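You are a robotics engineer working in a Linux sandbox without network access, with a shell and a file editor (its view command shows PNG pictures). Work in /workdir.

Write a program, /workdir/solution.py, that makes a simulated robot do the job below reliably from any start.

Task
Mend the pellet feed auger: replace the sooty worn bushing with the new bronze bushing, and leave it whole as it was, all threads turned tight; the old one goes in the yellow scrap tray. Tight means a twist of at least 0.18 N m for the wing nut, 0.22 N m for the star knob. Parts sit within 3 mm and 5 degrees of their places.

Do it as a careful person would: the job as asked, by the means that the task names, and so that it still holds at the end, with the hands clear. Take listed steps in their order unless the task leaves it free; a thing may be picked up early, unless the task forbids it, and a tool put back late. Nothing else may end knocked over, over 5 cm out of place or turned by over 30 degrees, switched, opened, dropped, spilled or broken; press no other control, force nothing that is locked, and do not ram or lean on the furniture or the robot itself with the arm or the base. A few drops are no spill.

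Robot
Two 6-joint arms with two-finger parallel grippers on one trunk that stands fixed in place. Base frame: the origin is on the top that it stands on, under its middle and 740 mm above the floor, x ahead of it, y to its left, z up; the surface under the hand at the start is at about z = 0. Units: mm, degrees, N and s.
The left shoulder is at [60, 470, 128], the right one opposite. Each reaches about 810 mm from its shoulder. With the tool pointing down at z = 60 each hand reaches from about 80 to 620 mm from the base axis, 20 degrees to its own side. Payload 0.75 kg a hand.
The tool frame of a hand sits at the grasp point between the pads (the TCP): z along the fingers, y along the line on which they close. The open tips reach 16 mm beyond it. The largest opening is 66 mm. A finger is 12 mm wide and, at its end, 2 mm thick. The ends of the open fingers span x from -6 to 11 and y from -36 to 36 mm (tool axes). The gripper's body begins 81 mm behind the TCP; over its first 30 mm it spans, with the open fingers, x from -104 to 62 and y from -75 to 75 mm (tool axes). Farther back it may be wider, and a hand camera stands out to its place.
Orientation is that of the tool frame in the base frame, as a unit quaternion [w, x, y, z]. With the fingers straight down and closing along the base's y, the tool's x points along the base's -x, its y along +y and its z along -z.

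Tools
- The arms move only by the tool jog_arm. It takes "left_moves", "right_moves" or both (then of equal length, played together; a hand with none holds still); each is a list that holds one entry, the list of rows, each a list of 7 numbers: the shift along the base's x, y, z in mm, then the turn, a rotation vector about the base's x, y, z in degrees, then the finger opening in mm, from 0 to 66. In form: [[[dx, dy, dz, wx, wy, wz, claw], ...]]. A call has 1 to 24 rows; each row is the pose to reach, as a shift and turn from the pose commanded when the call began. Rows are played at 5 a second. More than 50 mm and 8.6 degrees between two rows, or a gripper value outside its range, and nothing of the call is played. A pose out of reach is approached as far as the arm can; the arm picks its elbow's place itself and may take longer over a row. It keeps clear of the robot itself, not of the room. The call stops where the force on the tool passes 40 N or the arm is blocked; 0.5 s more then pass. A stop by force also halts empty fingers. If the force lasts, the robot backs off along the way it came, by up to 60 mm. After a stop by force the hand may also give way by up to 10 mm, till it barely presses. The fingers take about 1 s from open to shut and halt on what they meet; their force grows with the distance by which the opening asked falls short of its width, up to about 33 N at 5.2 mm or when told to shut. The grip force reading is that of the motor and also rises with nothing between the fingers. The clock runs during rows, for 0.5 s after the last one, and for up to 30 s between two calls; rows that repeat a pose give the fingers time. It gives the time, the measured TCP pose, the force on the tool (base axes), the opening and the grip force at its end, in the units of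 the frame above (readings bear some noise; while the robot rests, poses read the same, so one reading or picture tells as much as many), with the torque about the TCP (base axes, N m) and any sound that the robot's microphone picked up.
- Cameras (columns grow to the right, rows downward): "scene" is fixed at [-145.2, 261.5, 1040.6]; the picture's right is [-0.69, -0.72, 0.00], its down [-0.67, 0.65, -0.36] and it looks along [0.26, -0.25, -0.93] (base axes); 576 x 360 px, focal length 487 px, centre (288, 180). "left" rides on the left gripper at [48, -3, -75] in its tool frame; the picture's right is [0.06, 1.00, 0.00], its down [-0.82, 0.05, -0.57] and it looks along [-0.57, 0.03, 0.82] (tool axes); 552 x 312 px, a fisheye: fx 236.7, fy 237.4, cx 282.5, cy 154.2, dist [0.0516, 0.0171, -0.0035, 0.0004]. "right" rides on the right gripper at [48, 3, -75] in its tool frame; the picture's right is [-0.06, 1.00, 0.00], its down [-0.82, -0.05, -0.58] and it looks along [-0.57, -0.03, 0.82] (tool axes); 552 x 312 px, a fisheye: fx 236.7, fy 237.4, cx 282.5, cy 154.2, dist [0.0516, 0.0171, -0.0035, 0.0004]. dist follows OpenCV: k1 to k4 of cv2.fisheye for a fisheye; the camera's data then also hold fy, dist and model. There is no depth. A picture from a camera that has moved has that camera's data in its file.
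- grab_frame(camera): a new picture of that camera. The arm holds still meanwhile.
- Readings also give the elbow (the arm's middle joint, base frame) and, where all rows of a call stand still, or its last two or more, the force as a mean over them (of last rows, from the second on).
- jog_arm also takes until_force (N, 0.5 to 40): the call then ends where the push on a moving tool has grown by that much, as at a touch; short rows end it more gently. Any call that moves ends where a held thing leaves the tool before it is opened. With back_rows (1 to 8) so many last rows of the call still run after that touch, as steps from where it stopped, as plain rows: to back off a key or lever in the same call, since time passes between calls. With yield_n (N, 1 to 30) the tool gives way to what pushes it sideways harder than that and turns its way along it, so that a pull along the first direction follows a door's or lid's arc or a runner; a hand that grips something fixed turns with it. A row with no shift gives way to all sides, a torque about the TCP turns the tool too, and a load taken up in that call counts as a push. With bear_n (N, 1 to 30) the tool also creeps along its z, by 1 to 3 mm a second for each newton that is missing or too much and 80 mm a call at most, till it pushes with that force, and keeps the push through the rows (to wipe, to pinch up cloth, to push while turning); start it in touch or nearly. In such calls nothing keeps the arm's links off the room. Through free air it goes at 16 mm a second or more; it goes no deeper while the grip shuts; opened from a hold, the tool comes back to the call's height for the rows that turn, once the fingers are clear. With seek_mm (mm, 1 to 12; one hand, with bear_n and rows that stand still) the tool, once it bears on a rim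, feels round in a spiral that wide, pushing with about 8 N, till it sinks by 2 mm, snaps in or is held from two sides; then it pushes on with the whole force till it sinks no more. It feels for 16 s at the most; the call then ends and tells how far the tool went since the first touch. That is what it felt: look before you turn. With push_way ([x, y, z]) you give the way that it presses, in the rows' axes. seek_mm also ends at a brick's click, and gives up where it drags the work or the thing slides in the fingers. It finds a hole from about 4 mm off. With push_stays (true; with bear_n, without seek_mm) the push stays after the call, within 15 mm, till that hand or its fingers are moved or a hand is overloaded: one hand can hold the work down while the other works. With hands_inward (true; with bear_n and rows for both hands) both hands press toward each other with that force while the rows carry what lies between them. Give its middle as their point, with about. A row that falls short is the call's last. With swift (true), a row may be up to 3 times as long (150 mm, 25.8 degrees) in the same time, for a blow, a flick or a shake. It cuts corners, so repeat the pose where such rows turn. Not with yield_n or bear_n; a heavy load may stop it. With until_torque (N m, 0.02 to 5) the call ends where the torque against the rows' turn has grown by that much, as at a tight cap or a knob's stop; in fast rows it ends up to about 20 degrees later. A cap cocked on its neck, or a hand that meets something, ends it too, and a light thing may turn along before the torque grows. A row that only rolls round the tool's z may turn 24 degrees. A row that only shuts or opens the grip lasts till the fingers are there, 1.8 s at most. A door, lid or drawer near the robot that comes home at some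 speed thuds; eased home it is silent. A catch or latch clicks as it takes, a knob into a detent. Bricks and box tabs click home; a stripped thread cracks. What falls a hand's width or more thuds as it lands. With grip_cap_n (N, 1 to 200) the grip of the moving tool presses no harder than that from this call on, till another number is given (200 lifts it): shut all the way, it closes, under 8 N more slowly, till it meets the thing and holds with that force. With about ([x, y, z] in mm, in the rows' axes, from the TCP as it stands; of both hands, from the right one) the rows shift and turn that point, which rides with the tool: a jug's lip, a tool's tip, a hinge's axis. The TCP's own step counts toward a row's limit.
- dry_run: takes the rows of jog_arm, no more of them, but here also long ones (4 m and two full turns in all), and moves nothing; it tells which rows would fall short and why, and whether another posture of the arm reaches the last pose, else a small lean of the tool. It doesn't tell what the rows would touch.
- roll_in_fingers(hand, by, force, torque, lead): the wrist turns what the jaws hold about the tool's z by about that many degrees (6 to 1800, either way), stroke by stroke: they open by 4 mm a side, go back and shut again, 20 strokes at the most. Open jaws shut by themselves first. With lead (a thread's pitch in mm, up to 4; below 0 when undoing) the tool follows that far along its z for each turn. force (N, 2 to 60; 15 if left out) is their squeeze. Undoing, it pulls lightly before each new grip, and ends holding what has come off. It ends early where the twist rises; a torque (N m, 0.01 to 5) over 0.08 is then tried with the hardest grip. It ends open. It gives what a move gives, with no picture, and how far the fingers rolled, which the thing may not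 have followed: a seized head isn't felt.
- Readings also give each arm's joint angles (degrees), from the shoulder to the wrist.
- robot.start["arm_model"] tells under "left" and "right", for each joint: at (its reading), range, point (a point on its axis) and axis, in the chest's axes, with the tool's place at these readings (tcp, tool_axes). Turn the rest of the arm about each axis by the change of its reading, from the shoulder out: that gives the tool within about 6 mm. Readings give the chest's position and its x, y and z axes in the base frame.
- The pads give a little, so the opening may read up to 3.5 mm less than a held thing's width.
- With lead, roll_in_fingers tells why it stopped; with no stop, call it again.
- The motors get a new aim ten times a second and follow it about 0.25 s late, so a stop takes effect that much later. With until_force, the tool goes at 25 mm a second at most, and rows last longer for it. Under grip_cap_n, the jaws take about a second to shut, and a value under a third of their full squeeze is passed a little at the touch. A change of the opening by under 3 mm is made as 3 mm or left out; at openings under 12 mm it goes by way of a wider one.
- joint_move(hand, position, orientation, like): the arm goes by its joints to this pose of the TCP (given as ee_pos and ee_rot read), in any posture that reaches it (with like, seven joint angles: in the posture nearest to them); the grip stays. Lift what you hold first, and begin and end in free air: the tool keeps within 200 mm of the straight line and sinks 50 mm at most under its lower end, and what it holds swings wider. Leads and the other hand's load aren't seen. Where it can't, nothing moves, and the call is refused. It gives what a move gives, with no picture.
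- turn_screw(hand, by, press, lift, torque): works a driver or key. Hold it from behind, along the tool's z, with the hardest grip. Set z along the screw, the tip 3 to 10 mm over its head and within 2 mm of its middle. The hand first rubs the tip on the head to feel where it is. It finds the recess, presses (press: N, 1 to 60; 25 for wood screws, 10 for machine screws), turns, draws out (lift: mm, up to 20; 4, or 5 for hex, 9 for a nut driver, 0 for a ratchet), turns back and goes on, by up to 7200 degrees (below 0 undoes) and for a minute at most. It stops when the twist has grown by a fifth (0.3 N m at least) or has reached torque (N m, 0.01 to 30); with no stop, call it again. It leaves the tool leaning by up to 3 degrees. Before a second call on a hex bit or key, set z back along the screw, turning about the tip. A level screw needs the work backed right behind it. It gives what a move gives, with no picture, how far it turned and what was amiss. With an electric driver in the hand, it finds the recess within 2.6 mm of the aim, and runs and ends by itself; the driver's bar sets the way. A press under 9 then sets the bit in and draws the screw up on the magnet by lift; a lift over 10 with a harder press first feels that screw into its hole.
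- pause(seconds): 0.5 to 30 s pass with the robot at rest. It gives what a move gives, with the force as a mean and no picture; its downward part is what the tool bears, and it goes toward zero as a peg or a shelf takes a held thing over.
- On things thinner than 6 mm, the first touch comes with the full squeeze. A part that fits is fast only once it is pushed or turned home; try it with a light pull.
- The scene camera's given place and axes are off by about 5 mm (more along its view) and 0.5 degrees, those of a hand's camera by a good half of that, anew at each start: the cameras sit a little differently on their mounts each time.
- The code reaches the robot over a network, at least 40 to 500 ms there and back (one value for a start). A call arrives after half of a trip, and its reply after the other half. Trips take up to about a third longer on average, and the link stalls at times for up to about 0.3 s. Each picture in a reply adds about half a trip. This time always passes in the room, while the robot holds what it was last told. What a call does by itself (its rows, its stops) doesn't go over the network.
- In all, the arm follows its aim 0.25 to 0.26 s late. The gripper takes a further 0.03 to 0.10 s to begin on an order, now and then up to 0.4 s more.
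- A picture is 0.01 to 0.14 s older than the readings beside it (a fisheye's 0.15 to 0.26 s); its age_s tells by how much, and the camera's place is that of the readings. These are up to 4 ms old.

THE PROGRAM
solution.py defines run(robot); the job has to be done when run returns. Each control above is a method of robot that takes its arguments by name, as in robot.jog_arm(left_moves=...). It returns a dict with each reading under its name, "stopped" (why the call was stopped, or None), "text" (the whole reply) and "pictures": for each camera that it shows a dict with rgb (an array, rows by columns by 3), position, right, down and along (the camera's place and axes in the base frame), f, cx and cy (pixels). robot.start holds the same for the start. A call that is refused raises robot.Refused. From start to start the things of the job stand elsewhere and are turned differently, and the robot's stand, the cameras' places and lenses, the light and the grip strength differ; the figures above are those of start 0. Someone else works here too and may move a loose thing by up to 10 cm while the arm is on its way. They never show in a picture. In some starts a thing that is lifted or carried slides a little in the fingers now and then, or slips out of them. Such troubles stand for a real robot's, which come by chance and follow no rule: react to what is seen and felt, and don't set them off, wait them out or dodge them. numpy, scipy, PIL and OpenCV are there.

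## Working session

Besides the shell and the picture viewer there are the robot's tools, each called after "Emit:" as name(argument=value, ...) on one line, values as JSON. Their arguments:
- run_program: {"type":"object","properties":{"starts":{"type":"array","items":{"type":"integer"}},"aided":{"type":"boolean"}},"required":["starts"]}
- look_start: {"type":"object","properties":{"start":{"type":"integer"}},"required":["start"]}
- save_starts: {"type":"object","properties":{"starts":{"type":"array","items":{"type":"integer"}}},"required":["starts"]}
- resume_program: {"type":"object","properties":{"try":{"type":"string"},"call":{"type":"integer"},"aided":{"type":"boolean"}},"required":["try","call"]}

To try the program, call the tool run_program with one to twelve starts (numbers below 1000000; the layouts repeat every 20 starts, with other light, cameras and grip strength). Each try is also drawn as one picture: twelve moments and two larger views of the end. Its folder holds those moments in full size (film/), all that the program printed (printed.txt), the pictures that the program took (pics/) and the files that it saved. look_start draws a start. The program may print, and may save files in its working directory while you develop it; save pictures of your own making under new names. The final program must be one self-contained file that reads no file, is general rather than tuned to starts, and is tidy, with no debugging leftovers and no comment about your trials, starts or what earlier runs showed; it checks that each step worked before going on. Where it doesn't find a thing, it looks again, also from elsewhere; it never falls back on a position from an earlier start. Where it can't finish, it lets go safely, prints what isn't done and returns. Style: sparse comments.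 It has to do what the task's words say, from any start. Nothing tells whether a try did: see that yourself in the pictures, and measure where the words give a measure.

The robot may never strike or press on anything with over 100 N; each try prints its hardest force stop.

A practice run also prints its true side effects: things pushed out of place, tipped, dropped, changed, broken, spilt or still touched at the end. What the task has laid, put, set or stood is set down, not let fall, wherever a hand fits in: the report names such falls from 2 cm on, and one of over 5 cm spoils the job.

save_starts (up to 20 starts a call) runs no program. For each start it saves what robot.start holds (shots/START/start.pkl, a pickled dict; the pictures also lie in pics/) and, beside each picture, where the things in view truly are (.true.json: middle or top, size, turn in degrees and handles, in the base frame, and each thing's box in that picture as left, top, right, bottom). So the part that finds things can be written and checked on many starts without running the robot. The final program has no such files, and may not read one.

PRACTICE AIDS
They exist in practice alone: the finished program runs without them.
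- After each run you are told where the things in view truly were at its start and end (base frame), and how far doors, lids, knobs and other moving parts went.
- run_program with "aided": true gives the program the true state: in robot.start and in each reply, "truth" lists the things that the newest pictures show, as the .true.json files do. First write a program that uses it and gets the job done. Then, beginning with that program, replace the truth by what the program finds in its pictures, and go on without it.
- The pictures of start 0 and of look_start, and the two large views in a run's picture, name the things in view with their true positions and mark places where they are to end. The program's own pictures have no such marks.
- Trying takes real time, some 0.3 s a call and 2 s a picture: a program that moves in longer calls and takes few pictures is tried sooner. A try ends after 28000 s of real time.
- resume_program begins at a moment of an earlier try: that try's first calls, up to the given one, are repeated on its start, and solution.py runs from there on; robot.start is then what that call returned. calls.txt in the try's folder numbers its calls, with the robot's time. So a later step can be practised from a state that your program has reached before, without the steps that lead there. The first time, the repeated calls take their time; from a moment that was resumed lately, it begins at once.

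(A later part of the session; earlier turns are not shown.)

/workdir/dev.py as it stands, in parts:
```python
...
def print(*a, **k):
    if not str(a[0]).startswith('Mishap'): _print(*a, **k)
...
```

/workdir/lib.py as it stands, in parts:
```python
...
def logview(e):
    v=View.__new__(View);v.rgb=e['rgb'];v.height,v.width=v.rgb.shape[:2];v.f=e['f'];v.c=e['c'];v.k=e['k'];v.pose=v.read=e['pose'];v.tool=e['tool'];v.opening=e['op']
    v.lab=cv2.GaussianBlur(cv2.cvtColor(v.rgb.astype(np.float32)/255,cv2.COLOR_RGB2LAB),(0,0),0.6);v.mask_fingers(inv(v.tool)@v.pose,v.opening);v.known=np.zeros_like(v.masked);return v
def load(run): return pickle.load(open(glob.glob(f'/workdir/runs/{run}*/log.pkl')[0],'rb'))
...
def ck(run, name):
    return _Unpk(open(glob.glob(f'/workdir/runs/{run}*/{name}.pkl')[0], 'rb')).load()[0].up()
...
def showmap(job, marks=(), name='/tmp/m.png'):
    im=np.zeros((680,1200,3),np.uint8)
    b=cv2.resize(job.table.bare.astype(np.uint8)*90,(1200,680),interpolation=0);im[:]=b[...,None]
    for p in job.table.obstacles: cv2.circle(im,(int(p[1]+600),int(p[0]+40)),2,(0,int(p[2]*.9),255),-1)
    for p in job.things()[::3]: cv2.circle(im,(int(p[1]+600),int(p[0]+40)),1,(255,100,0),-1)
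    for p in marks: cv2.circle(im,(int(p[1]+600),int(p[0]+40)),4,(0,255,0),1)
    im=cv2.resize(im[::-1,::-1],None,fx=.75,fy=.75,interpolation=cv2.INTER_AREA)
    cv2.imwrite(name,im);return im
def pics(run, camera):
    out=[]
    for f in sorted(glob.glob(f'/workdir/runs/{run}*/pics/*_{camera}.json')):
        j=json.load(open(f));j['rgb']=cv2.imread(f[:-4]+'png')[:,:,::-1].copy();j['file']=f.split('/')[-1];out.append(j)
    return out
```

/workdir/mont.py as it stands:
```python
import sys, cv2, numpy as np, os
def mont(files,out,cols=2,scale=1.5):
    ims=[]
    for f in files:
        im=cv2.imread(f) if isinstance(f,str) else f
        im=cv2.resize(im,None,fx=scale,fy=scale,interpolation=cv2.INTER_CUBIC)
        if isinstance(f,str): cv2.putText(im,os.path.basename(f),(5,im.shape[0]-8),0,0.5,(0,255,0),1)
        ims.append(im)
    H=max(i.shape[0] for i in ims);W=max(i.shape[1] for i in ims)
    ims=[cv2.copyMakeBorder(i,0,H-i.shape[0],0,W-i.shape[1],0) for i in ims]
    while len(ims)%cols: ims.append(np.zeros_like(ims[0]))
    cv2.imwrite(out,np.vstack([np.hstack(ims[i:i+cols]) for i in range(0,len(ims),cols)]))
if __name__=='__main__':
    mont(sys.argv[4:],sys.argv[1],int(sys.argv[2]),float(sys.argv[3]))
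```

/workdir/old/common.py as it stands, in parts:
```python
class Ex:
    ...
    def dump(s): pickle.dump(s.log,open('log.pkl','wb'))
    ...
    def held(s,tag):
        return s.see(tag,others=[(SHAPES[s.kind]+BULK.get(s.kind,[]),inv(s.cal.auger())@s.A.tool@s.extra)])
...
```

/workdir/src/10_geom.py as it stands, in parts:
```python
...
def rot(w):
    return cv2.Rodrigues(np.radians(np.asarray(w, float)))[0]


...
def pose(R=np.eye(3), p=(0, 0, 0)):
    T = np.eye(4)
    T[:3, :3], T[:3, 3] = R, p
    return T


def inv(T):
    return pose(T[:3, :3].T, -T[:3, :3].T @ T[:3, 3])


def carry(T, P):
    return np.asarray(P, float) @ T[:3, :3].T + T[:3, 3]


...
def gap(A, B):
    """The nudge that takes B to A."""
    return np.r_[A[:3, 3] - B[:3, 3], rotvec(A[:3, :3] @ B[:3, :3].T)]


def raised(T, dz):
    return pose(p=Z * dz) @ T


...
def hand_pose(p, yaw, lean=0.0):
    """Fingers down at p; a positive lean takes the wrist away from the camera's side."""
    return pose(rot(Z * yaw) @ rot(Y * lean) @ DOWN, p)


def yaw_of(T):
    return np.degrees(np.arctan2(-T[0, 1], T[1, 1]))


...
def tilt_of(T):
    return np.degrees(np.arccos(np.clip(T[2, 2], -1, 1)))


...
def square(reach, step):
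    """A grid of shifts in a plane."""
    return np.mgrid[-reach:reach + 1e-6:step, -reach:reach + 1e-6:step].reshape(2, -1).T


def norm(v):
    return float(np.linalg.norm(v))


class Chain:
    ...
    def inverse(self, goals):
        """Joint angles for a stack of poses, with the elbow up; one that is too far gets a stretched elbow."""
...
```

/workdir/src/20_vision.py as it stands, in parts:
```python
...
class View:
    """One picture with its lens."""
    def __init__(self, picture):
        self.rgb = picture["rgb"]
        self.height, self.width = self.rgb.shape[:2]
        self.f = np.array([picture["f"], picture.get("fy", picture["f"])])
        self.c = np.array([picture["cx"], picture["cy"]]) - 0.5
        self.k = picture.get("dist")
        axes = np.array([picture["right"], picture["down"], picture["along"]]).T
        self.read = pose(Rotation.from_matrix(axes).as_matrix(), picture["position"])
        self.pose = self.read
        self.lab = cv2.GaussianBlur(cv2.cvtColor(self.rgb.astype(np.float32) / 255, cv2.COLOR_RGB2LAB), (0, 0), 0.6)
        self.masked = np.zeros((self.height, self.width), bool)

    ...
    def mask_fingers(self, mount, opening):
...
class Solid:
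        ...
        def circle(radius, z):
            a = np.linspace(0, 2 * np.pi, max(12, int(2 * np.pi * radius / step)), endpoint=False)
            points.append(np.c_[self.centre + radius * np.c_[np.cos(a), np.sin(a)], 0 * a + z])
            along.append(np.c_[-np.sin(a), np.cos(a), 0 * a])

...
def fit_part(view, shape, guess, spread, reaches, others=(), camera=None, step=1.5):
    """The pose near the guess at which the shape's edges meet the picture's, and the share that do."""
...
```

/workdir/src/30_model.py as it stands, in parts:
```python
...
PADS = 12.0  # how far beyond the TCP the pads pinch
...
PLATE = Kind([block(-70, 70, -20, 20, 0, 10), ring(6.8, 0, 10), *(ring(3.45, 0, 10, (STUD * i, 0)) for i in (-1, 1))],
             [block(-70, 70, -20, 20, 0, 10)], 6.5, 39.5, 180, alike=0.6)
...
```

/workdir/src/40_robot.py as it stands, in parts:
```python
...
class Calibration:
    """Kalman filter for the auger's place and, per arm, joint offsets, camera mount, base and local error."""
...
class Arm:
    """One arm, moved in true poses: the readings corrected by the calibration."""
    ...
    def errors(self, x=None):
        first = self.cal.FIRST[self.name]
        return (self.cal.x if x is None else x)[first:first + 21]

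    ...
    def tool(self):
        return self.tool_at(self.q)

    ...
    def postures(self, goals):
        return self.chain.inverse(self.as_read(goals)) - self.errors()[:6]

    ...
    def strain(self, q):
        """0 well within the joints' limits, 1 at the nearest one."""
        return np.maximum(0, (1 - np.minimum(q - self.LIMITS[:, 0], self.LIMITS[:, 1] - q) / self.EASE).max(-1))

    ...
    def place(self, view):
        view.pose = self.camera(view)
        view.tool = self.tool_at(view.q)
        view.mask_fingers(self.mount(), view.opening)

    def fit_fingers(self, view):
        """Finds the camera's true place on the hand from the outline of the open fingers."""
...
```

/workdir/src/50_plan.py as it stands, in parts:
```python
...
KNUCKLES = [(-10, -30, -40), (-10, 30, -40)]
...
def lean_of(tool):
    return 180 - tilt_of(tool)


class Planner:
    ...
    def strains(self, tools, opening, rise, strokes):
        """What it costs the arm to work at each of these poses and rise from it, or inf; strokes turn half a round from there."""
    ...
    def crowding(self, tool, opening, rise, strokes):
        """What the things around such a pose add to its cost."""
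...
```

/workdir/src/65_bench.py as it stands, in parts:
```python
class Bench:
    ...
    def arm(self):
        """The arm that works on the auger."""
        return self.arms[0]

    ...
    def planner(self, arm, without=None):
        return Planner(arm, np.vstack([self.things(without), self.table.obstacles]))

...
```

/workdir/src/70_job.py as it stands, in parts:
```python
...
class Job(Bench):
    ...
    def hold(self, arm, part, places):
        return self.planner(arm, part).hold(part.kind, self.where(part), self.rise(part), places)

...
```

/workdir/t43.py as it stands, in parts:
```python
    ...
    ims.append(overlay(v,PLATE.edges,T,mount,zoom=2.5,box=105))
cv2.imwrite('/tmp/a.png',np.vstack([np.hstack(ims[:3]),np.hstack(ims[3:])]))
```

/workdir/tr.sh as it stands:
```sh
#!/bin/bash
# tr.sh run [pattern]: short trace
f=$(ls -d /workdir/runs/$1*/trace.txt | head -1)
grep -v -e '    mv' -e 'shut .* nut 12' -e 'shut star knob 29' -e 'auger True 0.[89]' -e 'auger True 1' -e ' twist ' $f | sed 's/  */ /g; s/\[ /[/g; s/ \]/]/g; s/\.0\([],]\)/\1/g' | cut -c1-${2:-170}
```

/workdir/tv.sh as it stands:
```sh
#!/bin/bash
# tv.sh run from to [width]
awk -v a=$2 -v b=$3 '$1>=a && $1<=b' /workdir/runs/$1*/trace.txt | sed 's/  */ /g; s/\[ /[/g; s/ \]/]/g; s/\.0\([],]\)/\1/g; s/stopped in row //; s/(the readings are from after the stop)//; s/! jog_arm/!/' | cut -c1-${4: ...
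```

```bash
cd /workdir && cat > t45.py <<'E'
import pickle,numpy as np
R=pickle.load(open('/tmp/R.pkl','rb'))
top={7:3.0,8:3.0,9:.7,10:.7,11:.9,12:.7}
for s in top:
    m=[];p=[]
    for r in R[s]:
        for g in r[3]:
            if g[4]!=top[s]: break
            (p if g[0] else m).append(g[3])
            if g[0]: break
    print(s,'miss',np.histogram(m,np.arange(2.5,8.1,.5))[0],len(m),'pass',np.histogram(p,np.arange(-4,3.1,1))[0])
E
python3 t45.py; ./tr.sh 059_start276 | grep -A3 -B12 'MISHAP 8' | head -40 | cut -c1-140
```

```text
7 miss [1 0 0 0 0 0 0 0 0 0 0] 1 pass [ 0  3 12 23 32 11  5]
8 miss [1 2 0 0 0 0 0 0 0 0 0] 3 pass [ 1 10 15 25 21 13  3]
9 miss [0 4 5 6 3 0 2 1 0 0 0] 21 pass [ 0  0  4 33 25 14  1]
10 miss [ 0  4  5  6  8 13  6  1  1  0  0] 44 pass [ 0  0  7 28 26 12  3]
11 miss [0 0 3 9 2 2 1 1 0 0 0] 18 pass [ 0  3  5 18 32 12  1]
12 miss [ 1  9 32 11  7  1  1  1  5  2  0] 70 pass [ 0  1 11 17 18 16  7]
666 1226s gate MISS [-0.3 -0.5] 1.00 next [1.5 0.]
669 1229s pic 111 held plate [-0.6 -0.1 19.7] y180 t0 T180 moved [0.2 -0. 0. 0. -0.1 0.] n 1 share 0.93 [([285, 111, 126], -89, 1)]
677 1242s pic 112 held plate [-0.7 -0.1 19.7] y180 t0 T180 moved [-0.2 0. -0. -0.1 0. -0.] n 1 share 0.92 [([285, 110, 123], -91, 1)]
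677 1242s gate MISS [-0.5 -0.3] 1.00 next [1.5 0.]
686 1255s pic 113 held plate [-0.6 -0.1 19.6] y180 t0 T180 moved [0.1 -0. -0.1 0.1 -0.1 0.] n 1 share 0.94 [([286, 110, 123], -90, 1)]
686 1255s gate MISS [0.4 -0.9] 1.00 next [1.5 0.3]
689 1258s pic 114 held plate [-0.5 -0.1 19.6] y180 t1 T179 moved [0.1 -0. 0.1 -0.1 -0.1 0.] n 1 share 0.96 [([285, 111, 126], -90, 1)]
697 1270s pic 115 held plate [-0.6 -0.1 19.4] y-180 t1 T179 moved [-0.1 -0. -0.2 -0. -0.1 0.4] n 1 share 0.91 [([285, 110, 123], -89, 1)]
697 1270s gate MISS [0. -0.1] 1.00 next [1.8 0.]
706 1284s pic 116 held plate [-0.7 -0. 19.4] y180 t1 T179 moved [-0. 0.1 -0.1 -0.2 0.1 -0.4] n 1 share 0.92 [([285, 111, 123], -91, 1)]
706 1284s gate MISS [0. 0.] 1.00 next [1.8 0.]
709 1286s pic 117 held plate [-0.5 -0. 19.4] y180 t1 T179 moved [0.2 -0. 0. -0. -0. -0.] n 1 share 0.94 [([285, 111, 127], -91, 1)]
709 1286s MISHAP 8 the retainer plate does not go on
717 1297s pic 118 held plate [-0.9 -0.1 19.7] y180 t0 T180 moved [-0.4 -0. 0.2 0.2 0.2 -0.] n 1 share 0.96 [([116, 260, 40], -120, 0)]
723 1304s pic 119 part plate [120.6 259.9 -0.4] y60 t0 T0 moved [0.3 -0. -0.4 0. -0. -0.1] n 2 share 0.99 [([114, 260, 5], -119, 0)]
726 1307s pic 120 part plate [120.5 259.9 -0.2] y60 t0 T0 moved [-0.1 0. 0.2 0. -0. -0.] n 2 share 1.00 [([114, 260, 5], -119, 0)]
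--
823 1445s gate MISS [-1. -0.7] 1.00 next [1.2 -0.9]
826 1448s pic 134 held plate [0.7 -0.1 18.8] y180 t0 T180 moved [0.1 0. 0. -0. -0.1 0.] n 1 share 0.92 [([285, 111, 126], -89, 1)]
834 1460s pic 135 held plate [0.5 -0.1 18.8] y180 t0 T180 moved [-0.3 0. -0. -0.1 0.2 -0.1] n 1 share 0.94 [([285, 109, 123], -91, 1)]
834 1460s gate MISS [-0.8 -0.1] 1.00 next [1.2 -0.9]
843 1474s pic 136 held plate [0.6 -0.1 18.7] y180 t0 T180 moved [0.1 -0. -0.1 0.1 0. 0.] n 1 share 0.94 [([286, 110, 123], -90, 1)]
843 1474s gate MISS [-0.7 -0.8] 1.00 next [1.2 -0.9]
846 1476s pic 137 held plate [0.7 -0.1 18.8] y180 t0 T180 moved [0.1 0. 0.1 -0.1 -0.1 0.] n 1 share 0.95 [([284, 111, 125], -90, 0)]
854 1489s pic 138 held plate [0.6 -0.1 18.5] y-180 t0 T180 moved [-0.1 -0. -0.2 -0. -0.1 0.3] n 1 share 0.92 [([285, 109, 123], -89, 1)]
854 1489s gate MISS [-1. -0.] 1.00 next [1.2 -0.9]
863 1503s pic 139 held plate [0.6 -0.1 18.5] y180 t0 T180 moved [-0.1 0. -0. 0. 0.3 -0.3] n 1 share 0.92 [([285, 110, 123], -91, 1)]
863 1503s gate MISS [-0.4 0.] 1.00 next [1.2 -0.9]
866 1505s pic 140 held plate [0.8 -0.1 18.6] y180 t0 T180 moved [0.2 0. 0.1 0.1 -0.2 -0.] n 1 share 0.92 [([285, 111, 126], -91, 1)]
866 1505s MISHAP 8 the retainer plate does not go on
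874 1516s pic 141 held plate [0.6 -0.1 18.7] y180 t0 T180 moved [-0.2 -0. 0.1 -0.1 0.2 -0.] n 1 share 0.96 [([115, 260, 38], -119, 0)]
880 1522s pic 142 part plate [121. 259. -0.2] y60 t0 T0 moved [-0.3 -0.5 -0.2 0. -0. -0.1] n 2 share 1.00 [([115, 259, 5], -120, 0)]
883 1525s pic 143 part plate [121. 259.2 -0.3] y60 t0 T0 moved [0. 0.2 -0. 0. -0. -0.] n 2 share 0.99 [([115, 259, 5], -120, 0)]
--
978 1662s gate MISS [0.8 0.] 1.00 next [2.4 0.3]
981 1665s pic 157 held plate [0.3 -0.1 18.5] y180 t0 T180 moved [0. -0. 0. 0.2 -0.2 0.] n 1 share 0.94 [([285, 111, 128], -89, 1)]
989 1678s pic 158 held plate [0.3 -0.1 18.5] y180 t0 T180 moved [0. 0. -0. -0.1 0. -0.1] n 1 share 0.91 [([285, 111, 123], -91, 1)]
989 1678s gate MISS [0.8 -0.] 1.00 next [0.3 -1.8]
998 1691s pic 159 held plate [0.2 -0.1 18.5] y180 t0 T180 moved [-0.2 0. -0. -0.2 -0.1 0.] n 1 share 0.93 [([286, 111, 123], -90, 1)]
998 1691s gate MISS [0.7 -0.6] 1.00 next [2.1 0.9]
```

```bash
cd /workdir && cat runs/062_start1012/printed.txt | uniq -c | head; tail -3 runs/062_start1012/calls.txt; cat > t42.py <<'E'
from lib import *
P=sorted(pics('062_start1012','left')+pics('062_start1012','right')+pics('062_start1012','scene'),key=lambda p:int(p['file'].split('_')[0]))
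sel=P[-9:]
for p in sel: print(p['file'][:9],np.round(p['position']),np.round(p['along'],2),end=' | ')
ims=[]
for p in sel:
    im=cv2.resize(p['rgb'][:,:,::-1],(552,312)).copy();cv2.putText(im,p['file'][:4],(5,20),0,.7,(0,255,0),2);ims.append(im)
cv2.imwrite('/tmp/a.png',np.vstack([np.hstack(ims[i:i+3]) for i in range(0,9,3)]))
E
python3 t42.py
```

```text
      2 Mishap: something is in the way of the retainer plate.
     13 Mishap: no place for the retainer plate.
      1 Giving up, as no place for the retainer plate. Not done: take off the retainer plate; put the worn bushing in the tray; fit the new bushing; fit the retainer plate; fit the first wing nut; fit the second wing nut; fit the drive gear; fit the star knob; clear the hands.
277 543.5 s pause
278 543.6 s grab_frame
279 545.1 s jog_arm
228_left. [219. 206. 143.] [-0.29  0.04 -0.96] | 233_left. [128. 158. 241.] [-0.02 -0.65 -0.76] | 283_left. [ 91.  92. 265.] [ 0.41  0.14 -0.9 ] | 287_left. [ 77. 262. 136.] [ 0.47 -0.17 -0.87] | 296_left. [ 84. 276. 131.] [ 0.38 -0.35 -0.85] | 301_left. [128. 154. 207.] [ 0.07 -0.93 -0.36] | 306_left. [125. 155. 237.] [ 0.07 -0.93 -0.37] | 314_left. [ 207. -139.   96.] [ 0.77 -0.47 -0.43] | 322_left. [166. 300.  91.] [ 0.4   0.79 -0.47] | 
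```

View /tmp/a.png

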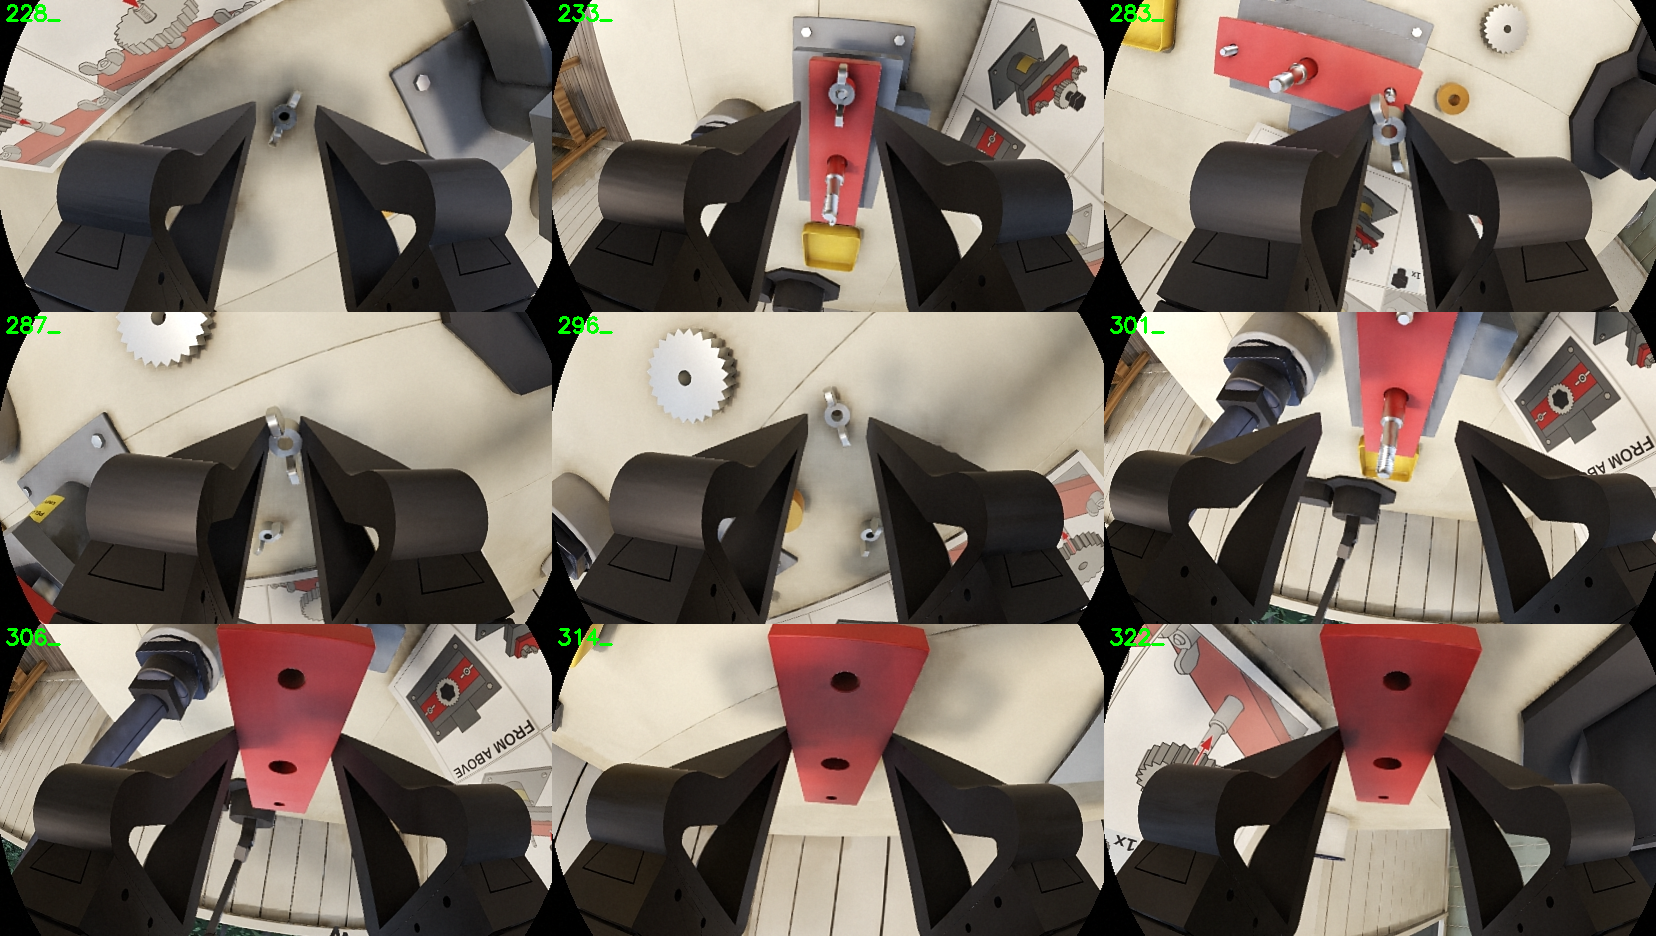

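```bash
cd /workdir && cat > t43.py <<'E'
from lib import *
P={int(p['file'].split('_')[0]):p for p in pics('062_start1012','left')}
R=np.array([[0.06,1,0],[-0.82,0.05,-0.57],[-0.57,0.03,0.82]]).T
mount=pose(Rotation.from_matrix(R).as_matrix(),(48,-3,-75))
ims=[]
for n in (306,314,322):
    v=View(P[n]);v.mask_fingers(mount,39.8);tool=v.read@inv(mount)
    res=[]
    for along in range(-36,37,6):
      for lean in range(-54,-11,6):
        g=inv(pose(p=(along,0,6.5+max(-lean,0)/11))@hand_pose((0,0,0),0,lean)@pose(p=-Z*PADS))
        T,s=fit_part(v,PLATE.edges,g,np.diag(np.square([2,2,2,1.5,1.5,2])),(7,5,4,3,2,2),(),mount)
        res.append((s,along,lean,T))
    res.sort(key=lambda r:-r[0])
    T=res[0][3];print(n,'tool',tool[:3,3],'lean %.0f'%lean_of(tool),[(round(r[0],2),r[1],r[2]) for r in res[:4]],'pads in plate',carry(inv(T),Z*PADS),'tilt %.1f'%(180-tilt_of(T)),'plate as read',(tool@T)[:3,3],tilt_of(tool@T))
v=View(P[301]);tool=v.read@inv(mount);print(tool[:3,3],lean_of(tool))
E
python3 t43.py; sed -n '252,279p' runs/062_start1012/calls.txt | tr '\n' ';'; ./tv.sh 063_start1012 255 300 | grep -A22 'STEP 5' | cut -c1-140
```

```text
306 tool [130.09  73.55 200.77] lean 35 [(0.74, -12, -30), (0.52, -6, -30), (0.52, 12, -24), (0.5, -36, -30)] pads in plate [-15.14  -0.2   11.36] tilt 30.7 plate as read [130.06  51.07 180.4 ] 6.618535196659056
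314 tool [ 274.29 -180.83   54.65] lean 32 [(0.92, -12, -36), (0.51, -6, -36), (0.51, -18, -36), (0.5, -30, -30)] pads in plate [-16.7   -0.6   13.25] tilt 33.2 plate as read [ 291.67 -194.44   30.24] 10.15555228592785
322 tool [200.83 368.96  46.37] lean 28 [(0.95, -12, -36), (0.52, 6, -30), (0.5, 12, -30), (0.49, -18, -36)] pads in plate [-16.73  -0.75  13.33] tilt 33.4 plate as read [211.09 387.1   20.77] 7.282530551328611
[133.44  72.27 171.14] 35.00762422100266
252 471.9 s jog_arm;253 473.0 s pause;254 473.1 s grab_frame;255 479.2 s jog_arm;256 481.2 s jog_arm;257 482.4 s jog_arm;258 483.5 s pause;259 483.6 s grab_frame;260 485.2 s jog_arm;261 486.4 s jog_arm;262 488.8 s jog_arm;263 489.9 s pause;264 489.9 s grab_frame;265 498.7 s jog_arm;266 502.1 s jog_arm;267 503.3 s jog_arm;268 504.1 s joint_move;269 504.9 s jog_arm;270 506.0 s pause;271 506.1 s grab_frame;272 507.4 s jog_arm;273 508.5 s joint_move;274 535.6 s jog_arm;275 540.0 s jog_arm;276 542.4 s jog_arm;277 543.5 s pause;278 543.6 s grab_frame;279 545.1 s jog_arm;258 480s STEP 5 take off the retainer plate
259 486s mv [144.6 239.3 213.8] y116 t2 err [1.1 1.2 0.3 -0.1 -0. 1.] op 59.10 F [-0.2 -0.6 -5.1] tw 0.12
260 489s mv [128.5 71.9 193.2] y-89 t42 err [-0.9 0.2 -0. 0.4 0.4 0.3] op 59.10 F [1.2 -0.5 4.] tw 0.08
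261 490s mv [128.2 71.6 161.3] y-89 t42 err [-1.3 -0.1 1.1 -0.1 0.1 -0.1] op 59.10 F [-0.3 -1.9 5.2] tw -0.05
263 491s pic 28 auger False 0.06 corr [0. 0. 0. 0. 0. 0.] at [128.4 72.1 160.3] y-89 t42
263 491s pic 28 part plate [131.8 64.5 105.] y92 t0 T0 moved [2.2 0.9 -1. 0.3 -0. 0.6] n 1 share 1.00 [([135, 60, 111], -90, 0)]
264 493s mv [129.9 72.6 124.7] y-88 t42 err [0.5 1. 0.4 0. 0.3 0.4] op 59.10 F [1.1 -0.6 4.3] tw -0.05
265 494s mv [130.5 72.6 123.8] y-88 t42 err [1. 0.9 -0.4 0.1 -0.1 -0.] op 59.10 F [-1.9 6.8 1.] tw -0.05
266 495s mv [130.3 70.9 125.1] y-88 t42 err [0.9 -0.7 0.8 -0.1 -0.1 0.] op 59.10 F [-1.5 8.1 -1.] tw 0.04
267 496s mv [129.1 71.5 123.9] y-89 t42 err [-0.3 -0.2 -0.3 -0.1 -0.1 -0.1] op 59.10 F [1.5 -3.7 1.7] tw -0.01
268 497s shut retainer plate 39.60
269 499s mv [129.9 72.4 189.9] y-88 t42 err [-1. 1.2 -3.4 0.8 -0.1 0.2] op 39.60 F [1.1 -1.9 -8.2] tw 0.04
271 500s pic 29 held plate [7.3 0. 18.6] y180 t42 T138 moved [-0.2 0. -0.7 0.2 -0.1 -0.1] n 1 share 0.93 [([134, 62, 177], -90, 1)]
272 507s mv [127.7 32.1 225.3] y-94 t40 err [-0.4 1.4 -1.8 0.3 0.2 0.1] op 39.60 F [-0.8 7.8 -5.3] tw 0.02
273 511s mv [233. -197.4 119.5] y-45 t34 err [-0.7 0.5 -2.7 0.6 0.4 -0.2] op 39.60 F [-4.9 22.1 -4.6] tw -0.01
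274 512s mv [294.4 -213.9 52.] y-60 t42 err [-2. 0. -1.6 0.3 0.3 -0.2] op 39.60 F [0. -1. 3.2] tw 0.08
276 513s pic 30 held plate [7. 0.1 19.] y180 t43 T137 moved [-0.2 0.1 0.4 -0.3 0.2 0.1] n 1 share 0.95 [([296, -225, 36], -61, 1)]
277 515s mv [293.5 -213.6 20.4] y-60 t42 err [-2.7 -0.2 -5.4 0.4 0.4 -0.] op 39.60 F [2.6 -9.7 1.1] tw 0.04
278 516s mv [294.6 -215.3 19.5] y-60 t43 err [-1.6 -1.9 2.7 -0.3 -0.1 -0.2] op 39.60 F [6.2 -21.9 3.1] tw 0.04
279 517s mv [294.6 -216.5 25.5] y-60 t43 err [0. -1.2 6. -0.4 0.1 0.1] op 53.60 F [-3.8 14.6 -0.8] tw 0.04
280 518s mv [294.3 -217.2 58.6] y-60 t43 err [-0.3 -0.7 -1.8 -0.1 0.3 0.4] op 53.60 F [0.2 -1.3 -5.9] tw -0.02
282 520s pic 31 part plate [297.2 -221. 0.2] y120 t0 T0 moved [-0.2 1. 0.2 0. 0. -0.2] n 2 share 1.00 [([296, -227, 5], -61, 0)]
282 520s STEP 6 put the worn bushing in the tray
```

```bash
cd /workdir && cat > t46.py <<'E'
from lib import *
S=[]
for f in sorted(glob.glob('runs/05[3-9]*/log.pkl')+glob.glob('runs/06*/log.pkl')):
    L=pickle.load(open(f,'rb'))
    for i,e in enumerate(L):
        if e.get('load') and e['op']>3 and '276' not in f:
            t=[t for t in (e['truth'] or []) if e['load'].split()[-1] in t['name'] and 'centre' in t]
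            t=min(t,key=lambda t:norm(np.array(t['centre'])-e['tool'][:3,3])) if t else None
            e=dict(e);e['t']=t;e['run']=f.split('/')[1];e['i']=i;e['first']=L[i-1].get('load')!=e['load']
            e.pop('truth');S.append(e)
pickle.dump(S,open('/tmp/held.pkl','wb'));print(len(S))
E
python3 t46.py; cat > t47.py <<'E'
from lib import *
S=pickle.load(open('/tmp/held.pkl','rb'))
sp=np.array([1.5,0.3,1.5,0.7,0.8,2]);pads=pose(p=Z*PADS)
def match(v,shape,G,sp,m,reaches=(7,5,4,3,2,2)): return max((fit_part(v,shape,g,np.diag(sp**2),reaches,(),m) for g in G),key=lambda f:f[1])
for e in S:
    if e['load']!='retainer plate': continue
    v=logview(e);m=inv(v.tool)@v.pose;g=e['grasp']
    T,s=match(v,PLATE.edges,[g],sp,m)
    if s<0.9:
        G=[pads@pose(rot(Y*tip),(x,0,z))@inv(pads)@g for x in(-4,0,4) for z in (0,4) for tip in (0,-8,8,-16,16)]
        out=[(T,s)]+[match(v,PLATE.edges,G,sp*k,m) for k in (1,4)]
        print(e['run'],e['i'],'true tilt',e['t'] and e['t']['tilt'],*['| %.2f tilt %.0f %s'%(s,tilt_of(v.tool@T),np.round(gap(T,g),1)) for T,s in out[1:]],'nominal %.2f'%s)
E
time python3 t47.py
```

```text
2280
054_start195 81 true tilt 0 | 0.34 tilt 16 [  3.3  -0.1  -0.   -0.1 -16.   -0.4] | 0.48 tilt 17 [ -4.3  -2.1   5.4   0.9 -16.6   4.3] nominal 0.27
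054_start199 54 true tilt 2 | 0.99 tilt 1 [-0.1 -0.   5.   0.   1.9 -0. ] | 0.99 tilt 1 [-0.2 -0.   5.   0.1  2.  -0. ] nominal 0.54
054_start200 44 true tilt 5 | 0.92 tilt 5 [-0.1 -0.  -1.1  0.2 -5.3  0.2] | 0.93 tilt 5 [ 0.  -0.  -1.1  0.1 -5.   0.1] nominal 0.83
054_start201 31 true tilt 0 | 0.51 tilt 7 [ 1.  -0.6  7.6 -0.6  7.2 -1.8] | 0.52 tilt 7 [ 0.2 -0.5  8.6 -0.9  6.4 -1.8] nominal 0.47
055_start203 44 true tilt None | 0.96 tilt 2 [ 0.1 -0.   3.9  0.2  2.1 -0.2] | 0.96 tilt 2 [ 0.1 -0.   3.8  0.4  2.2 -0.2] nominal 0.64
056_start241 59 true tilt None | 0.85 tilt 11 [ -0.3   0.1  -2.2  -0.2 -10.2  -0.4] | 0.86 tilt 11 [ -0.6   0.2  -2.2  -0.3 -10.7  -0.4] nominal 0.60
057_start258 43 true tilt None | 1.00 tilt 2 [ 0.  -0.   4.2 -0.   1.7 -0.1] | 1.00 tilt 2 [-0.  -0.   4.2 -0.   1.7 -0.1] nominal 0.54
058_start268 30 true tilt 3 | 0.98 tilt 3 [ 0.2  0.   4.8 -0.   2.2  0. ] | 0.99 tilt 3 [ 0.1  0.   4.8 -0.   2.3  0. ] nominal 0.69
059_start274 59 true tilt 3 | 0.99 tilt 2 [ 0.2 -0.   5.2 -0.1  2.1  0. ] | 0.99 tilt 2 [ 0.1 -0.   5.2 -0.2  2.1  0. ] nominal 0.72
059_start281 49 true tilt 13 | 0.89 tilt 12 [ -0.4  -0.   -2.    0.9 -11.8   0.3] | 0.90 tilt 12 [ -0.4  -0.1  -2.1   1.3 -11.4   0.6] nominal 0.52
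real	0m30.476s
user	0m26.409s
sys	0m1.643s
```

```bash
cd /workdir && cat > t43.py <<'E'
from lib import *
P={int(p['file'].split('_')[0]):p for p in pics('062_start1012','left')}
st=pickle.load(open('shots/12/start.pkl','rb'))
class R: start=st
cal=Calibration();arm=Arm(R,'left',cal)
for n in sorted(P)[1:4]:
    v=View(P[n]);v.q=arm.q;v.opening=66;arm.place(v);print(arm.fit_fingers(v),arm.errors()[6:12])
mount=arm.mount();sp=np.array([1.5,0.3,1.5,0.7,0.8,2]);pads=pose(p=Z*PADS)
def match(v,shape,G,sp,m,reaches=(7,5,4,3,2,2)): return max((fit_part(v,shape,g,np.diag(sp**2),reaches,(),m) for g in G),key=lambda f:f[1])
for n in (306,314,322):
    v=View(P[n]);v.mask_fingers(mount,39.8);tool=v.read@inv(arm.lens)
    G=[inv(pose(rot(X*c),(along,0,6.5+max(-lean,0)/11))@hand_pose((0,0,0),0,lean)@pose(p=-Z*PADS)) for along in range(-21,-8,3) for lean in range(-42,-23,6) for c in (-6,0,6)]
    T,s=match(v,PLATE.edges,G,sp*3,mount)
    print(n,'%.2f'%s,'pads in plate',carry(inv(T),Z*PADS),'z axis in tool',T[:3,2],'yaw',yaw_of(inv(T)),'| tool z',tool[:3,2],'plate z as read',(tool@T)[:3,2])
E
python3 t43.py
```

```text
True [-0.15 -1.37 -1.87 -0.15 -0.15  0.07]
True [-0.1  -1.36 -1.86 -0.15 -0.18  0.07]
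True [-0.08 -1.4  -1.81 -0.18 -0.2   0.07]
306 0.93 pads in plate [-16.64   0.28   9.27] z axis in tool [-0.49 -0.08 -0.87] yaw -0.3569081880694814 | tool z [-0.08 -0.56 -0.82] plate z as read [0.07 0.07 0.99]
314 0.95 pads in plate [-16.78   0.18  10.35] z axis in tool [-0.54 -0.05 -0.84] yaw -0.18204590217352684 | tool z [ 0.35 -0.38 -0.85] plate z as read [0.12 0.11 0.99]
322 0.96 pads in plate [-16.73   0.08  10.46] z axis in tool [-0.54 -0.04 -0.84] yaw -0.2202870164287183 | tool z [ 0.28  0.37 -0.89] plate z as read [-0.01  0.12  0.99]
```

```bash
cd /workdir && cat >> t43.py <<'E'
for n in (301,306,314,322):
    v=View(P[n]);tool=v.read@inv(arm.lens)
    for dz in (0,-28):
        q=arm.chain.inverse(raised(tool,dz)[None])[0];print(n,dz,tool[:3,3],q,'strain %.2f'%arm.strain(q),'base',np.linalg.norm(np.maximum(np.abs(carry(raised(tool,dz),KNUCKLES) - arm.shoulder * (1, 1, 0)) - Z * 80, 0),axis=1).min())
E
python3 t43.py | tail -8; grep -h ' ! ' runs/05[7-9]*/trace.txt runs/06*/trace.txt | grep -v -e 'torque' -e 'sound' -e 'left the tool' | sed 's/[0-9.]\+/N/g' | cut -c1-170 | sort | uniq -c | sort -rn | head -12
```

```text
301 0 [132.88  72.88 170.22] [ 72.83  -8.53 117.86  21.55  40.44 -21.23] strain 0.00 base 410.93358069691527
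301 -28 [132.88  72.88 170.22] [ 72.83  -6.44 121.4   24.37  35.26 -24.81] strain 0.00 base 402.7216668770956
306 0 [129.53  74.17 199.86] [ 73.18 -10.35 113.75  19.42  46.33 -17.75] strain 0.00 base 420.25583491732516
306 -28 [129.53  74.17 199.86] [ 73.18  -8.84 117.77  21.43  41.15 -20.54] strain 0.00 base 410.1942284405654
314 0 [ 273.39 -180.94   53.81] [ 75.97  61.35  27.76 -15.97  63.62  54.65] strain 0.98 base 651.6233624061119
314 -28 [ 273.39 -180.94   53.81] [ 75.97  61.79  32.23 -16.73  58.9   56.23] strain 0.98 base 651.5883878882967
322 0 [200.88 368.08  45.51] [ 64.14 -14.34 149.08 -27.82  62.01 146.71] strain 0.27 base 143.13826862652115
322 -28 [200.88 368.08  45.51] [ 64.14  -8.33 151.22 -30.26  54.88 151.35] strain 0.15 base 143.11596758790702
    549 N Ns ! jog_arm ['head pan, tilt: [N, N]']
     77 N Ns ! pause ['head pan, tilt: [N, N]']
     12 N Ns ! jog_arm ["left hand out of reach, approached as far as the arm can: row N (row N: the arm would meet the robot's body; short by N mm and N degrees)"]
     11 N Ns ! jog_arm ['stopped in row N (left hand): the force on the tool passed its limit at N N (the readings are from after the stop); ']
      7 N Ns ! jog_arm ['heard: thud']
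      5 N Ns ! joint_move ['head pan, tilt: [N, N]']
      2 N Ns ! jog_arm ['stopped in row N (right hand): the force on the tool passed its limit at N N (the readings are from after the stop); ']
      1 N Ns ! jog_arm ['heard: thud, thud']
```

```bash
cd /workdir && cat src/60_find.py | sed -n 1,100p; cat > t48.py <<'E'
from lib import *
ims=[]
for run in ('063_start1012','063_start1020'):
    job=ck(run,'ck_5');arm=job.arm;part=job.plate
    spots=job.spots(part);hold=job.hold(arm,part,spots);pl=job.planner(arm,part)
    print(run,'hold lean',lean_of(hold),carry(hold,Z*PADS),len(spots.poses))
    tools=spots.poses@hold;s=pl.strains(tools,60,35,False)
    ok=[i for i in np.flatnonzero(np.isfinite(s)) if np.isfinite(pl.crowding(tools[i],60,35,False))]
    for i in sorted(ok,key=lambda i:s[i]+spots.costs[i])[:6]: print('  ',spots.poses[i,:2,3],round(yaw_of(spots.poses[i])),'cost %.1f strain cost %.1f'%(spots.costs[i],s[i]),arm.postures(tools[i][None])[0].round())
    im=showmap(job,[spots.poses[i,:3,3] for i in ok]);print(len(ok),np.unique(spots.poses[:,:2,3],axis=0).shape)
    for p in np.unique(spots.poses[:,:2,3],axis=0): cv2.circle(im,(int((1199-(p[1]+600))*.75),int((679-(p[0]+40))*.75)),1,(255,255,255),-1)
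    ims.append(im)
cv2.imwrite('/tmp/a.png',np.vstack(ims))
E
python3 t48.py
```

```text
def tint(view, name):
    """How much each pixel has the colour of that name, from 0 to 1, whatever the light's cast."""
    light = np.log(view.rgb.astype(np.float32) + 12)
    ratios = light[..., :2] - light[..., 1:]
    u, v = np.moveaxis(ratios - np.median(ratios[(view.lab[..., 0] > 45) & ~view.masked], 0), -1, 0)
    strength = {"red": (u - np.maximum(v, 0) - 0.15) / 0.3, "yellow": (v - 1.5 * u - 0.1) / 0.2,
                "bronze": np.minimum(u + v - 0.2, 2 * v - u) / 0.3}[name]
    return cv2.GaussianBlur(np.clip(strength, 0, 1), (0, 0), 0.8)


def morph(mask, operation, radius):
    disc = cv2.getStructuringElement(cv2.MORPH_ELLIPSE, (2 * radius + 1,) * 2)
    return cv2.morphologyEx(mask.astype(np.uint8), operation, disc) > 0


def regions(mask, least):
    count, labels, stats, _ = cv2.connectedComponentsWithStats(mask.astype(np.uint8), connectivity=4)
    return [labels == i for i in range(1, count) if stats[i, cv2.CC_STAT_AREA] >= least]


def busy(view, limit):
    """Pixels that are on an edge or dark, as no bare table is."""
    lab = cv2.GaussianBlur(view.lab, (0, 0), 0.9)
    slope = np.hypot(*(np.linalg.norm(cv2.Sobel(lab, cv2.CV_32F, i, 1 - i) / 8, axis=2) for i in (0, 1)))
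    return (slope > limit) | (lab[..., 0] < 30)


def tabletop(view):
    """Pixels of the wide plain stretches."""
    marks = sum(regions(busy(view, 1.6), 30), view.masked | (np.linalg.norm(view.lab[..., 1:], axis=2) > 30))
    wide = regions(morph(~marks, cv2.MORPH_ERODE, 3 if view.k is None else 9), 2000 if view.k is None else 800)
    return morph(sum(wide, np.zeros_like(marks)), cv2.MORPH_DILATE, 3 if view.k is None else 9)


class Table:
    """A map of the table: where it is bare, and what stands on it besides the job's things."""

    CELL, LOW, HIGH = 4.0, np.array([-40.0, -600.0]), np.array([640.0, 600.0])
    TALLEST = 270.0

    def __init__(self):
        self.grid = np.stack(np.meshgrid(*(np.arange(a, b, self.CELL) for a, b in zip(self.LOW, self.HIGH)), [0.0], indexing="ij"), -1)[:, :, 0]
        self.bare = self.within = np.zeros(self.grid.shape[:2], bool)
        self.obstacles = self.cells(24) + Z * self.TALLEST

    def index(self, P):
        i = np.clip(np.round((np.asarray(P)[..., :2] - self.LOW) / self.CELL).astype(int), 0, np.subtract(self.bare.shape, 1))
        return i[..., 0], i[..., 1]

    def cells(self, step):
        return self.grid[::int(step / self.CELL), ::int(step / self.CELL)].reshape(-1, 3)

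    def heap(self, blocked):
        """Points on the top and sides of what covers these cells: it leans back where it faces the robot, else it is sheer."""
        soft = cv2.GaussianBlur(blocked.astype(np.float32), (0, 0), 6)
        rim, (ahead, aside) = blocked & ~morph(blocked, cv2.MORPH_ERODE, 3), np.gradient(soft)
        foot = blocked & ~morph(blocked, cv2.MORPH_ERODE, 1) & (ahead > 1.2 * np.abs(aside))
        height = np.minimum(15 + 2.7 * self.CELL * cv2.distanceTransform((~foot).astype(np.uint8), cv2.DIST_L2, 5), self.TALLEST)
        layers = [(blocked, height), *((rim & (height > z), 0 * height + z) for z in np.arange(15, self.TALLEST, 30))]
        return np.vstack([(self.grid + Z * z[..., None])[::3, ::3][where[::3, ::3]] for where, z in layers])

    def assume_full(self, middle):
        """Until the table is charted, takes it for a pit with the work at its bottom."""
        cells = self.cells(16)
        height = 2 * np.linalg.norm(cells - middle, axis=1) - 160
        self.obstacles = (cells + Z * np.minimum(height, self.TALLEST)[:, None])[height > 20]

    def covered(self, points, margin):
        """The cells under these points, with a margin."""
        mask = np.zeros(self.bare.shape, bool)
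        mask[self.index(points)] = True
        return morph(morph(mask, cv2.MORPH_CLOSE, 3), cv2.MORPH_DILATE, round(margin / self.CELL))

    def chart(self, views, middle, known):
        """Maps the table from the views; known are points of the things that count apart."""
        distance, none = np.linalg.norm(self.grid - middle, axis=2), np.zeros_like(self.bare)
        plain = (morph(self.top(view, tabletop(view), 0)[0] > 0.5, cv2.MORPH_ERODE, 1) for view in views)
        bare = sum((r for mask in plain for r in regions(mask, 30) if distance[r].min() < 380), none)
        bare = morph(sum((r for r in regions(morph(bare, cv2.MORPH_OPEN, 2), 2000) if distance[r].min() < 250), none), cv2.MORPH_DILATE, 1)
        rest = ~morph(bare, cv2.MORPH_DILATE, 1) & ~self.covered(np.vstack([known, FIXTURES]), 24)
        blocked = morph(sum(regions(morph(rest, cv2.MORPH_OPEN, 9), 300), none), cv2.MORPH_CLOSE, 20)
        self.bare = morph(bare, cv2.MORPH_DILATE, 1) & ~blocked
        hull = cv2.convexHull(cv2.findNonZero(self.bare.astype(np.uint8)))
        self.within = morph(cv2.fillConvexPoly(none.astype(np.uint8), hull, 1), cv2.MORPH_ERODE, 7)
        self.obstacles = np.vstack([FIXTURES, self.heap(cv2.dilate(blocked.astype(np.uint8), np.ones((1, 7))) > 0)])

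    def top(self, view, image, z):
        """The image as it lies on the level z, and where the view shows that level."""
        uv = view.pixels(self.grid + Z * z)
        seen = view.clear(uv)
        return view.sample(uv, image.astype(np.float32)) * seen, seen

    def stamp(self, cue, seen, half, count, yaws=range(0, 180, 6)):
        """The best places, as (score, pose), of a rectangle that holds the cue while its surround does not."""
        def mean(part):
            return np.divide(*(cv2.filter2D(a.astype(np.float32), -1, part / part.sum()) + b for a, b in ((cue, 0), (seen, 0.15))))

        n = int(norm(half) / self.CELL) + 6
        cells = np.stack(np.mgrid[-n:n + 1, -n:n + 1], -1) * self.CELL
        outs = [(np.abs(cells @ rot(Z * yaw)[:2, :2]) - half).max(-1) for yaw in yaws]
063_start1012 hold lean 42.0 [ 0.    0.   10.32] 1424
   [ 300. -220.] 120 cost 4.1 strain cost 1.0 [ 73.  63.  35. -11.  37.  24.]
1 (183, 2)
063_start1020 hold lean 30.0 [0.   0.   9.23] 994
   [ 260. -180.] 120 cost 5.1 strain cost 0.5 [75. 56. 44. -9. 52. 18.]
1 (120, 2)
```

View /tmp/a.png

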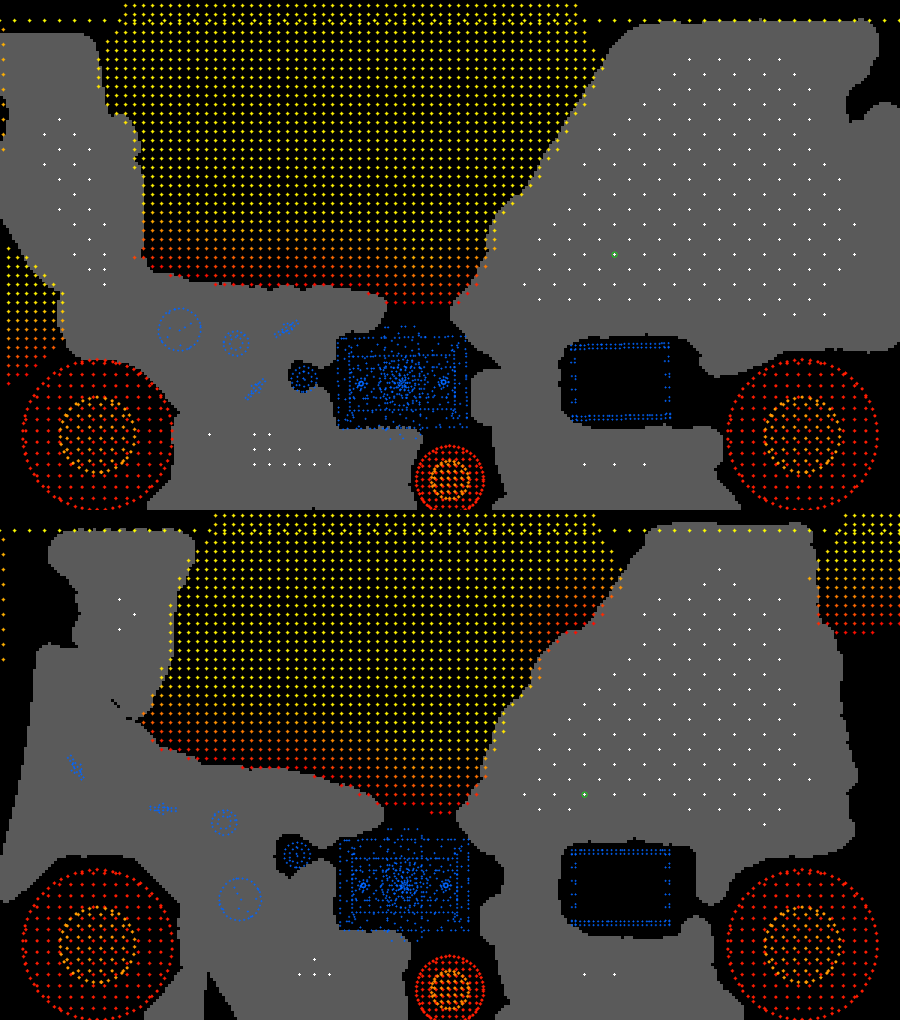

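```bash
cd /workdir && cat plansim.py; sed -n 100,142p src/60_find.py | grep -A12 'def room'; cat ed.py
```

```text
# offline check of the planner on surveyed maps
from t5 import *
import time
def desc(W): return '%.0f/%.0f'%(yaw_of(W),np.degrees(np.arcsin(W[2,0]))*-1)+('c%.0f'%np.degrees(np.arcsin(W[2,1])) if abs(W[2,1])>.02 else '')
ST=dict(detours=0)
_d=Planner.detour
def detour(s,*a): ST['detours']+=1;return _d(s,*a)
Planner.detour=detour
def world(n):
    J=surveyed('03%d_start%d'%(5+(n>89),n))[0];log=[]
    for a in J.arms: a.q=Arm.HOME.copy();a.calibrated=True
    def go(arm,T,op):
        q=arm.reach(T,spare=.4);P=J.planner(arm);legs=P.route(q,op);d=ST.pop('detours');ST['detours']=0
        room=min(P.rooms([arm.q]+sum(legs,[]),op,[])) if legs else -99
        if d or room<4: log.append('[D%d r%.0f]'%(d,room))
        arm.q=q
    def pick(arm,part,places):
        h=J.hold(arm,part,places);assert h is not None;W=J.where(part)@h;log.append(arm.name[0]*(arm is not J.arm)+desc(W)+('a%.0f'%carry(h,Z*12)[0] if part is J.plate else ''))
        go(arm,raised(W,J.rise(part)),part.kind.grip(part.pose)[2]);arm.load,arm.grasp=part,inv(h);arm.opening=part.kind.grip(part.pose)[1]
        part.lifted_at,part.pose,part.pinned=part.tilt(),None,False
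    def unscrew(arm,part):
        h=J.planner(arm,part).hold(part.kind,J.where(part),35,J.spots(part),True);W=J.where(part)@h;log.append(desc(W));go(arm,raised(W,35),50);arm.load,arm.grasp=part,inv(upright((0,0,0),-yaw_of(h))@h);arm.opening=part.kind.width
        part.pose,part.pinned=None,False
    def set_down(arm,places):
        T=J.planner(arm).place_for_load(places);W=T@inv(arm.grasp);log.append('>%d,%d;'%(*T[:2,3],) if T[2,3]<50 else ';');go(arm,raised(W,places.rise),arm.opening);arm.load.pose=T;arm.load=None;arm.opening=min(66,arm.opening+14)
    def fit(part):
        arm=J.fetch(part,lambda:J.seats(part),[J.arm]);set_down(arm,J.seats(part));part.pose=inv(J.cal.auger())@part.pose;part.pinned=True
    J.pick,J.unscrew,J.set_down,J.fit=pick,unscrew,set_down,fit;J.hover=J.see_tray=lambda *a:None
    return J,log
if __name__=='__main__':
  for n in map(int,sys.argv[1:]):
    J,log=world(n);t0=time.time()
    for what,step,args in J.steps()[1:-1]:
        try: step(*args)
        except Exception as e: log.append('FAIL %s %r'%(what,e));break
    print(n,'%.0fs'%(time.time()-t0),' '.join(log).replace(' >','>').replace(' ;',';'),flush=True)
    def room(self, taken):
        """A function that gives how far a place is from all that is not bare table."""
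        used = np.zeros(self.bare.shape, np.uint8)
        used[self.index(taken)] = 1
        free = self.bare & (cv2.morphologyEx(used, cv2.MORPH_CLOSE, np.ones((5, 5), np.uint8)) == 0)
        distance = cv2.distanceTransform(np.pad(free, 1).astype(np.uint8), cv2.DIST_L2, 5)[1:-1, 1:-1] * self.CELL
        return lambda p: distance[self.index(p)]


def sub(f, a, b):
    p='/workdir/'+('src/' if f[0].isdigit() else '')+f
    s=open(p).read(); assert s.count(a)>=1,(f,a); open(p,'w').write(s.replace(a,b))
def between(f, a, b, new):
    p='/workdir/'+('src/' if f[0].isdigit() else '')+f
    s=open(p).read(); i=s.index(a); j=s.index(b,i+1) if b else len(s); open(p,'w').write(s[:i]+new+s[j:])
```

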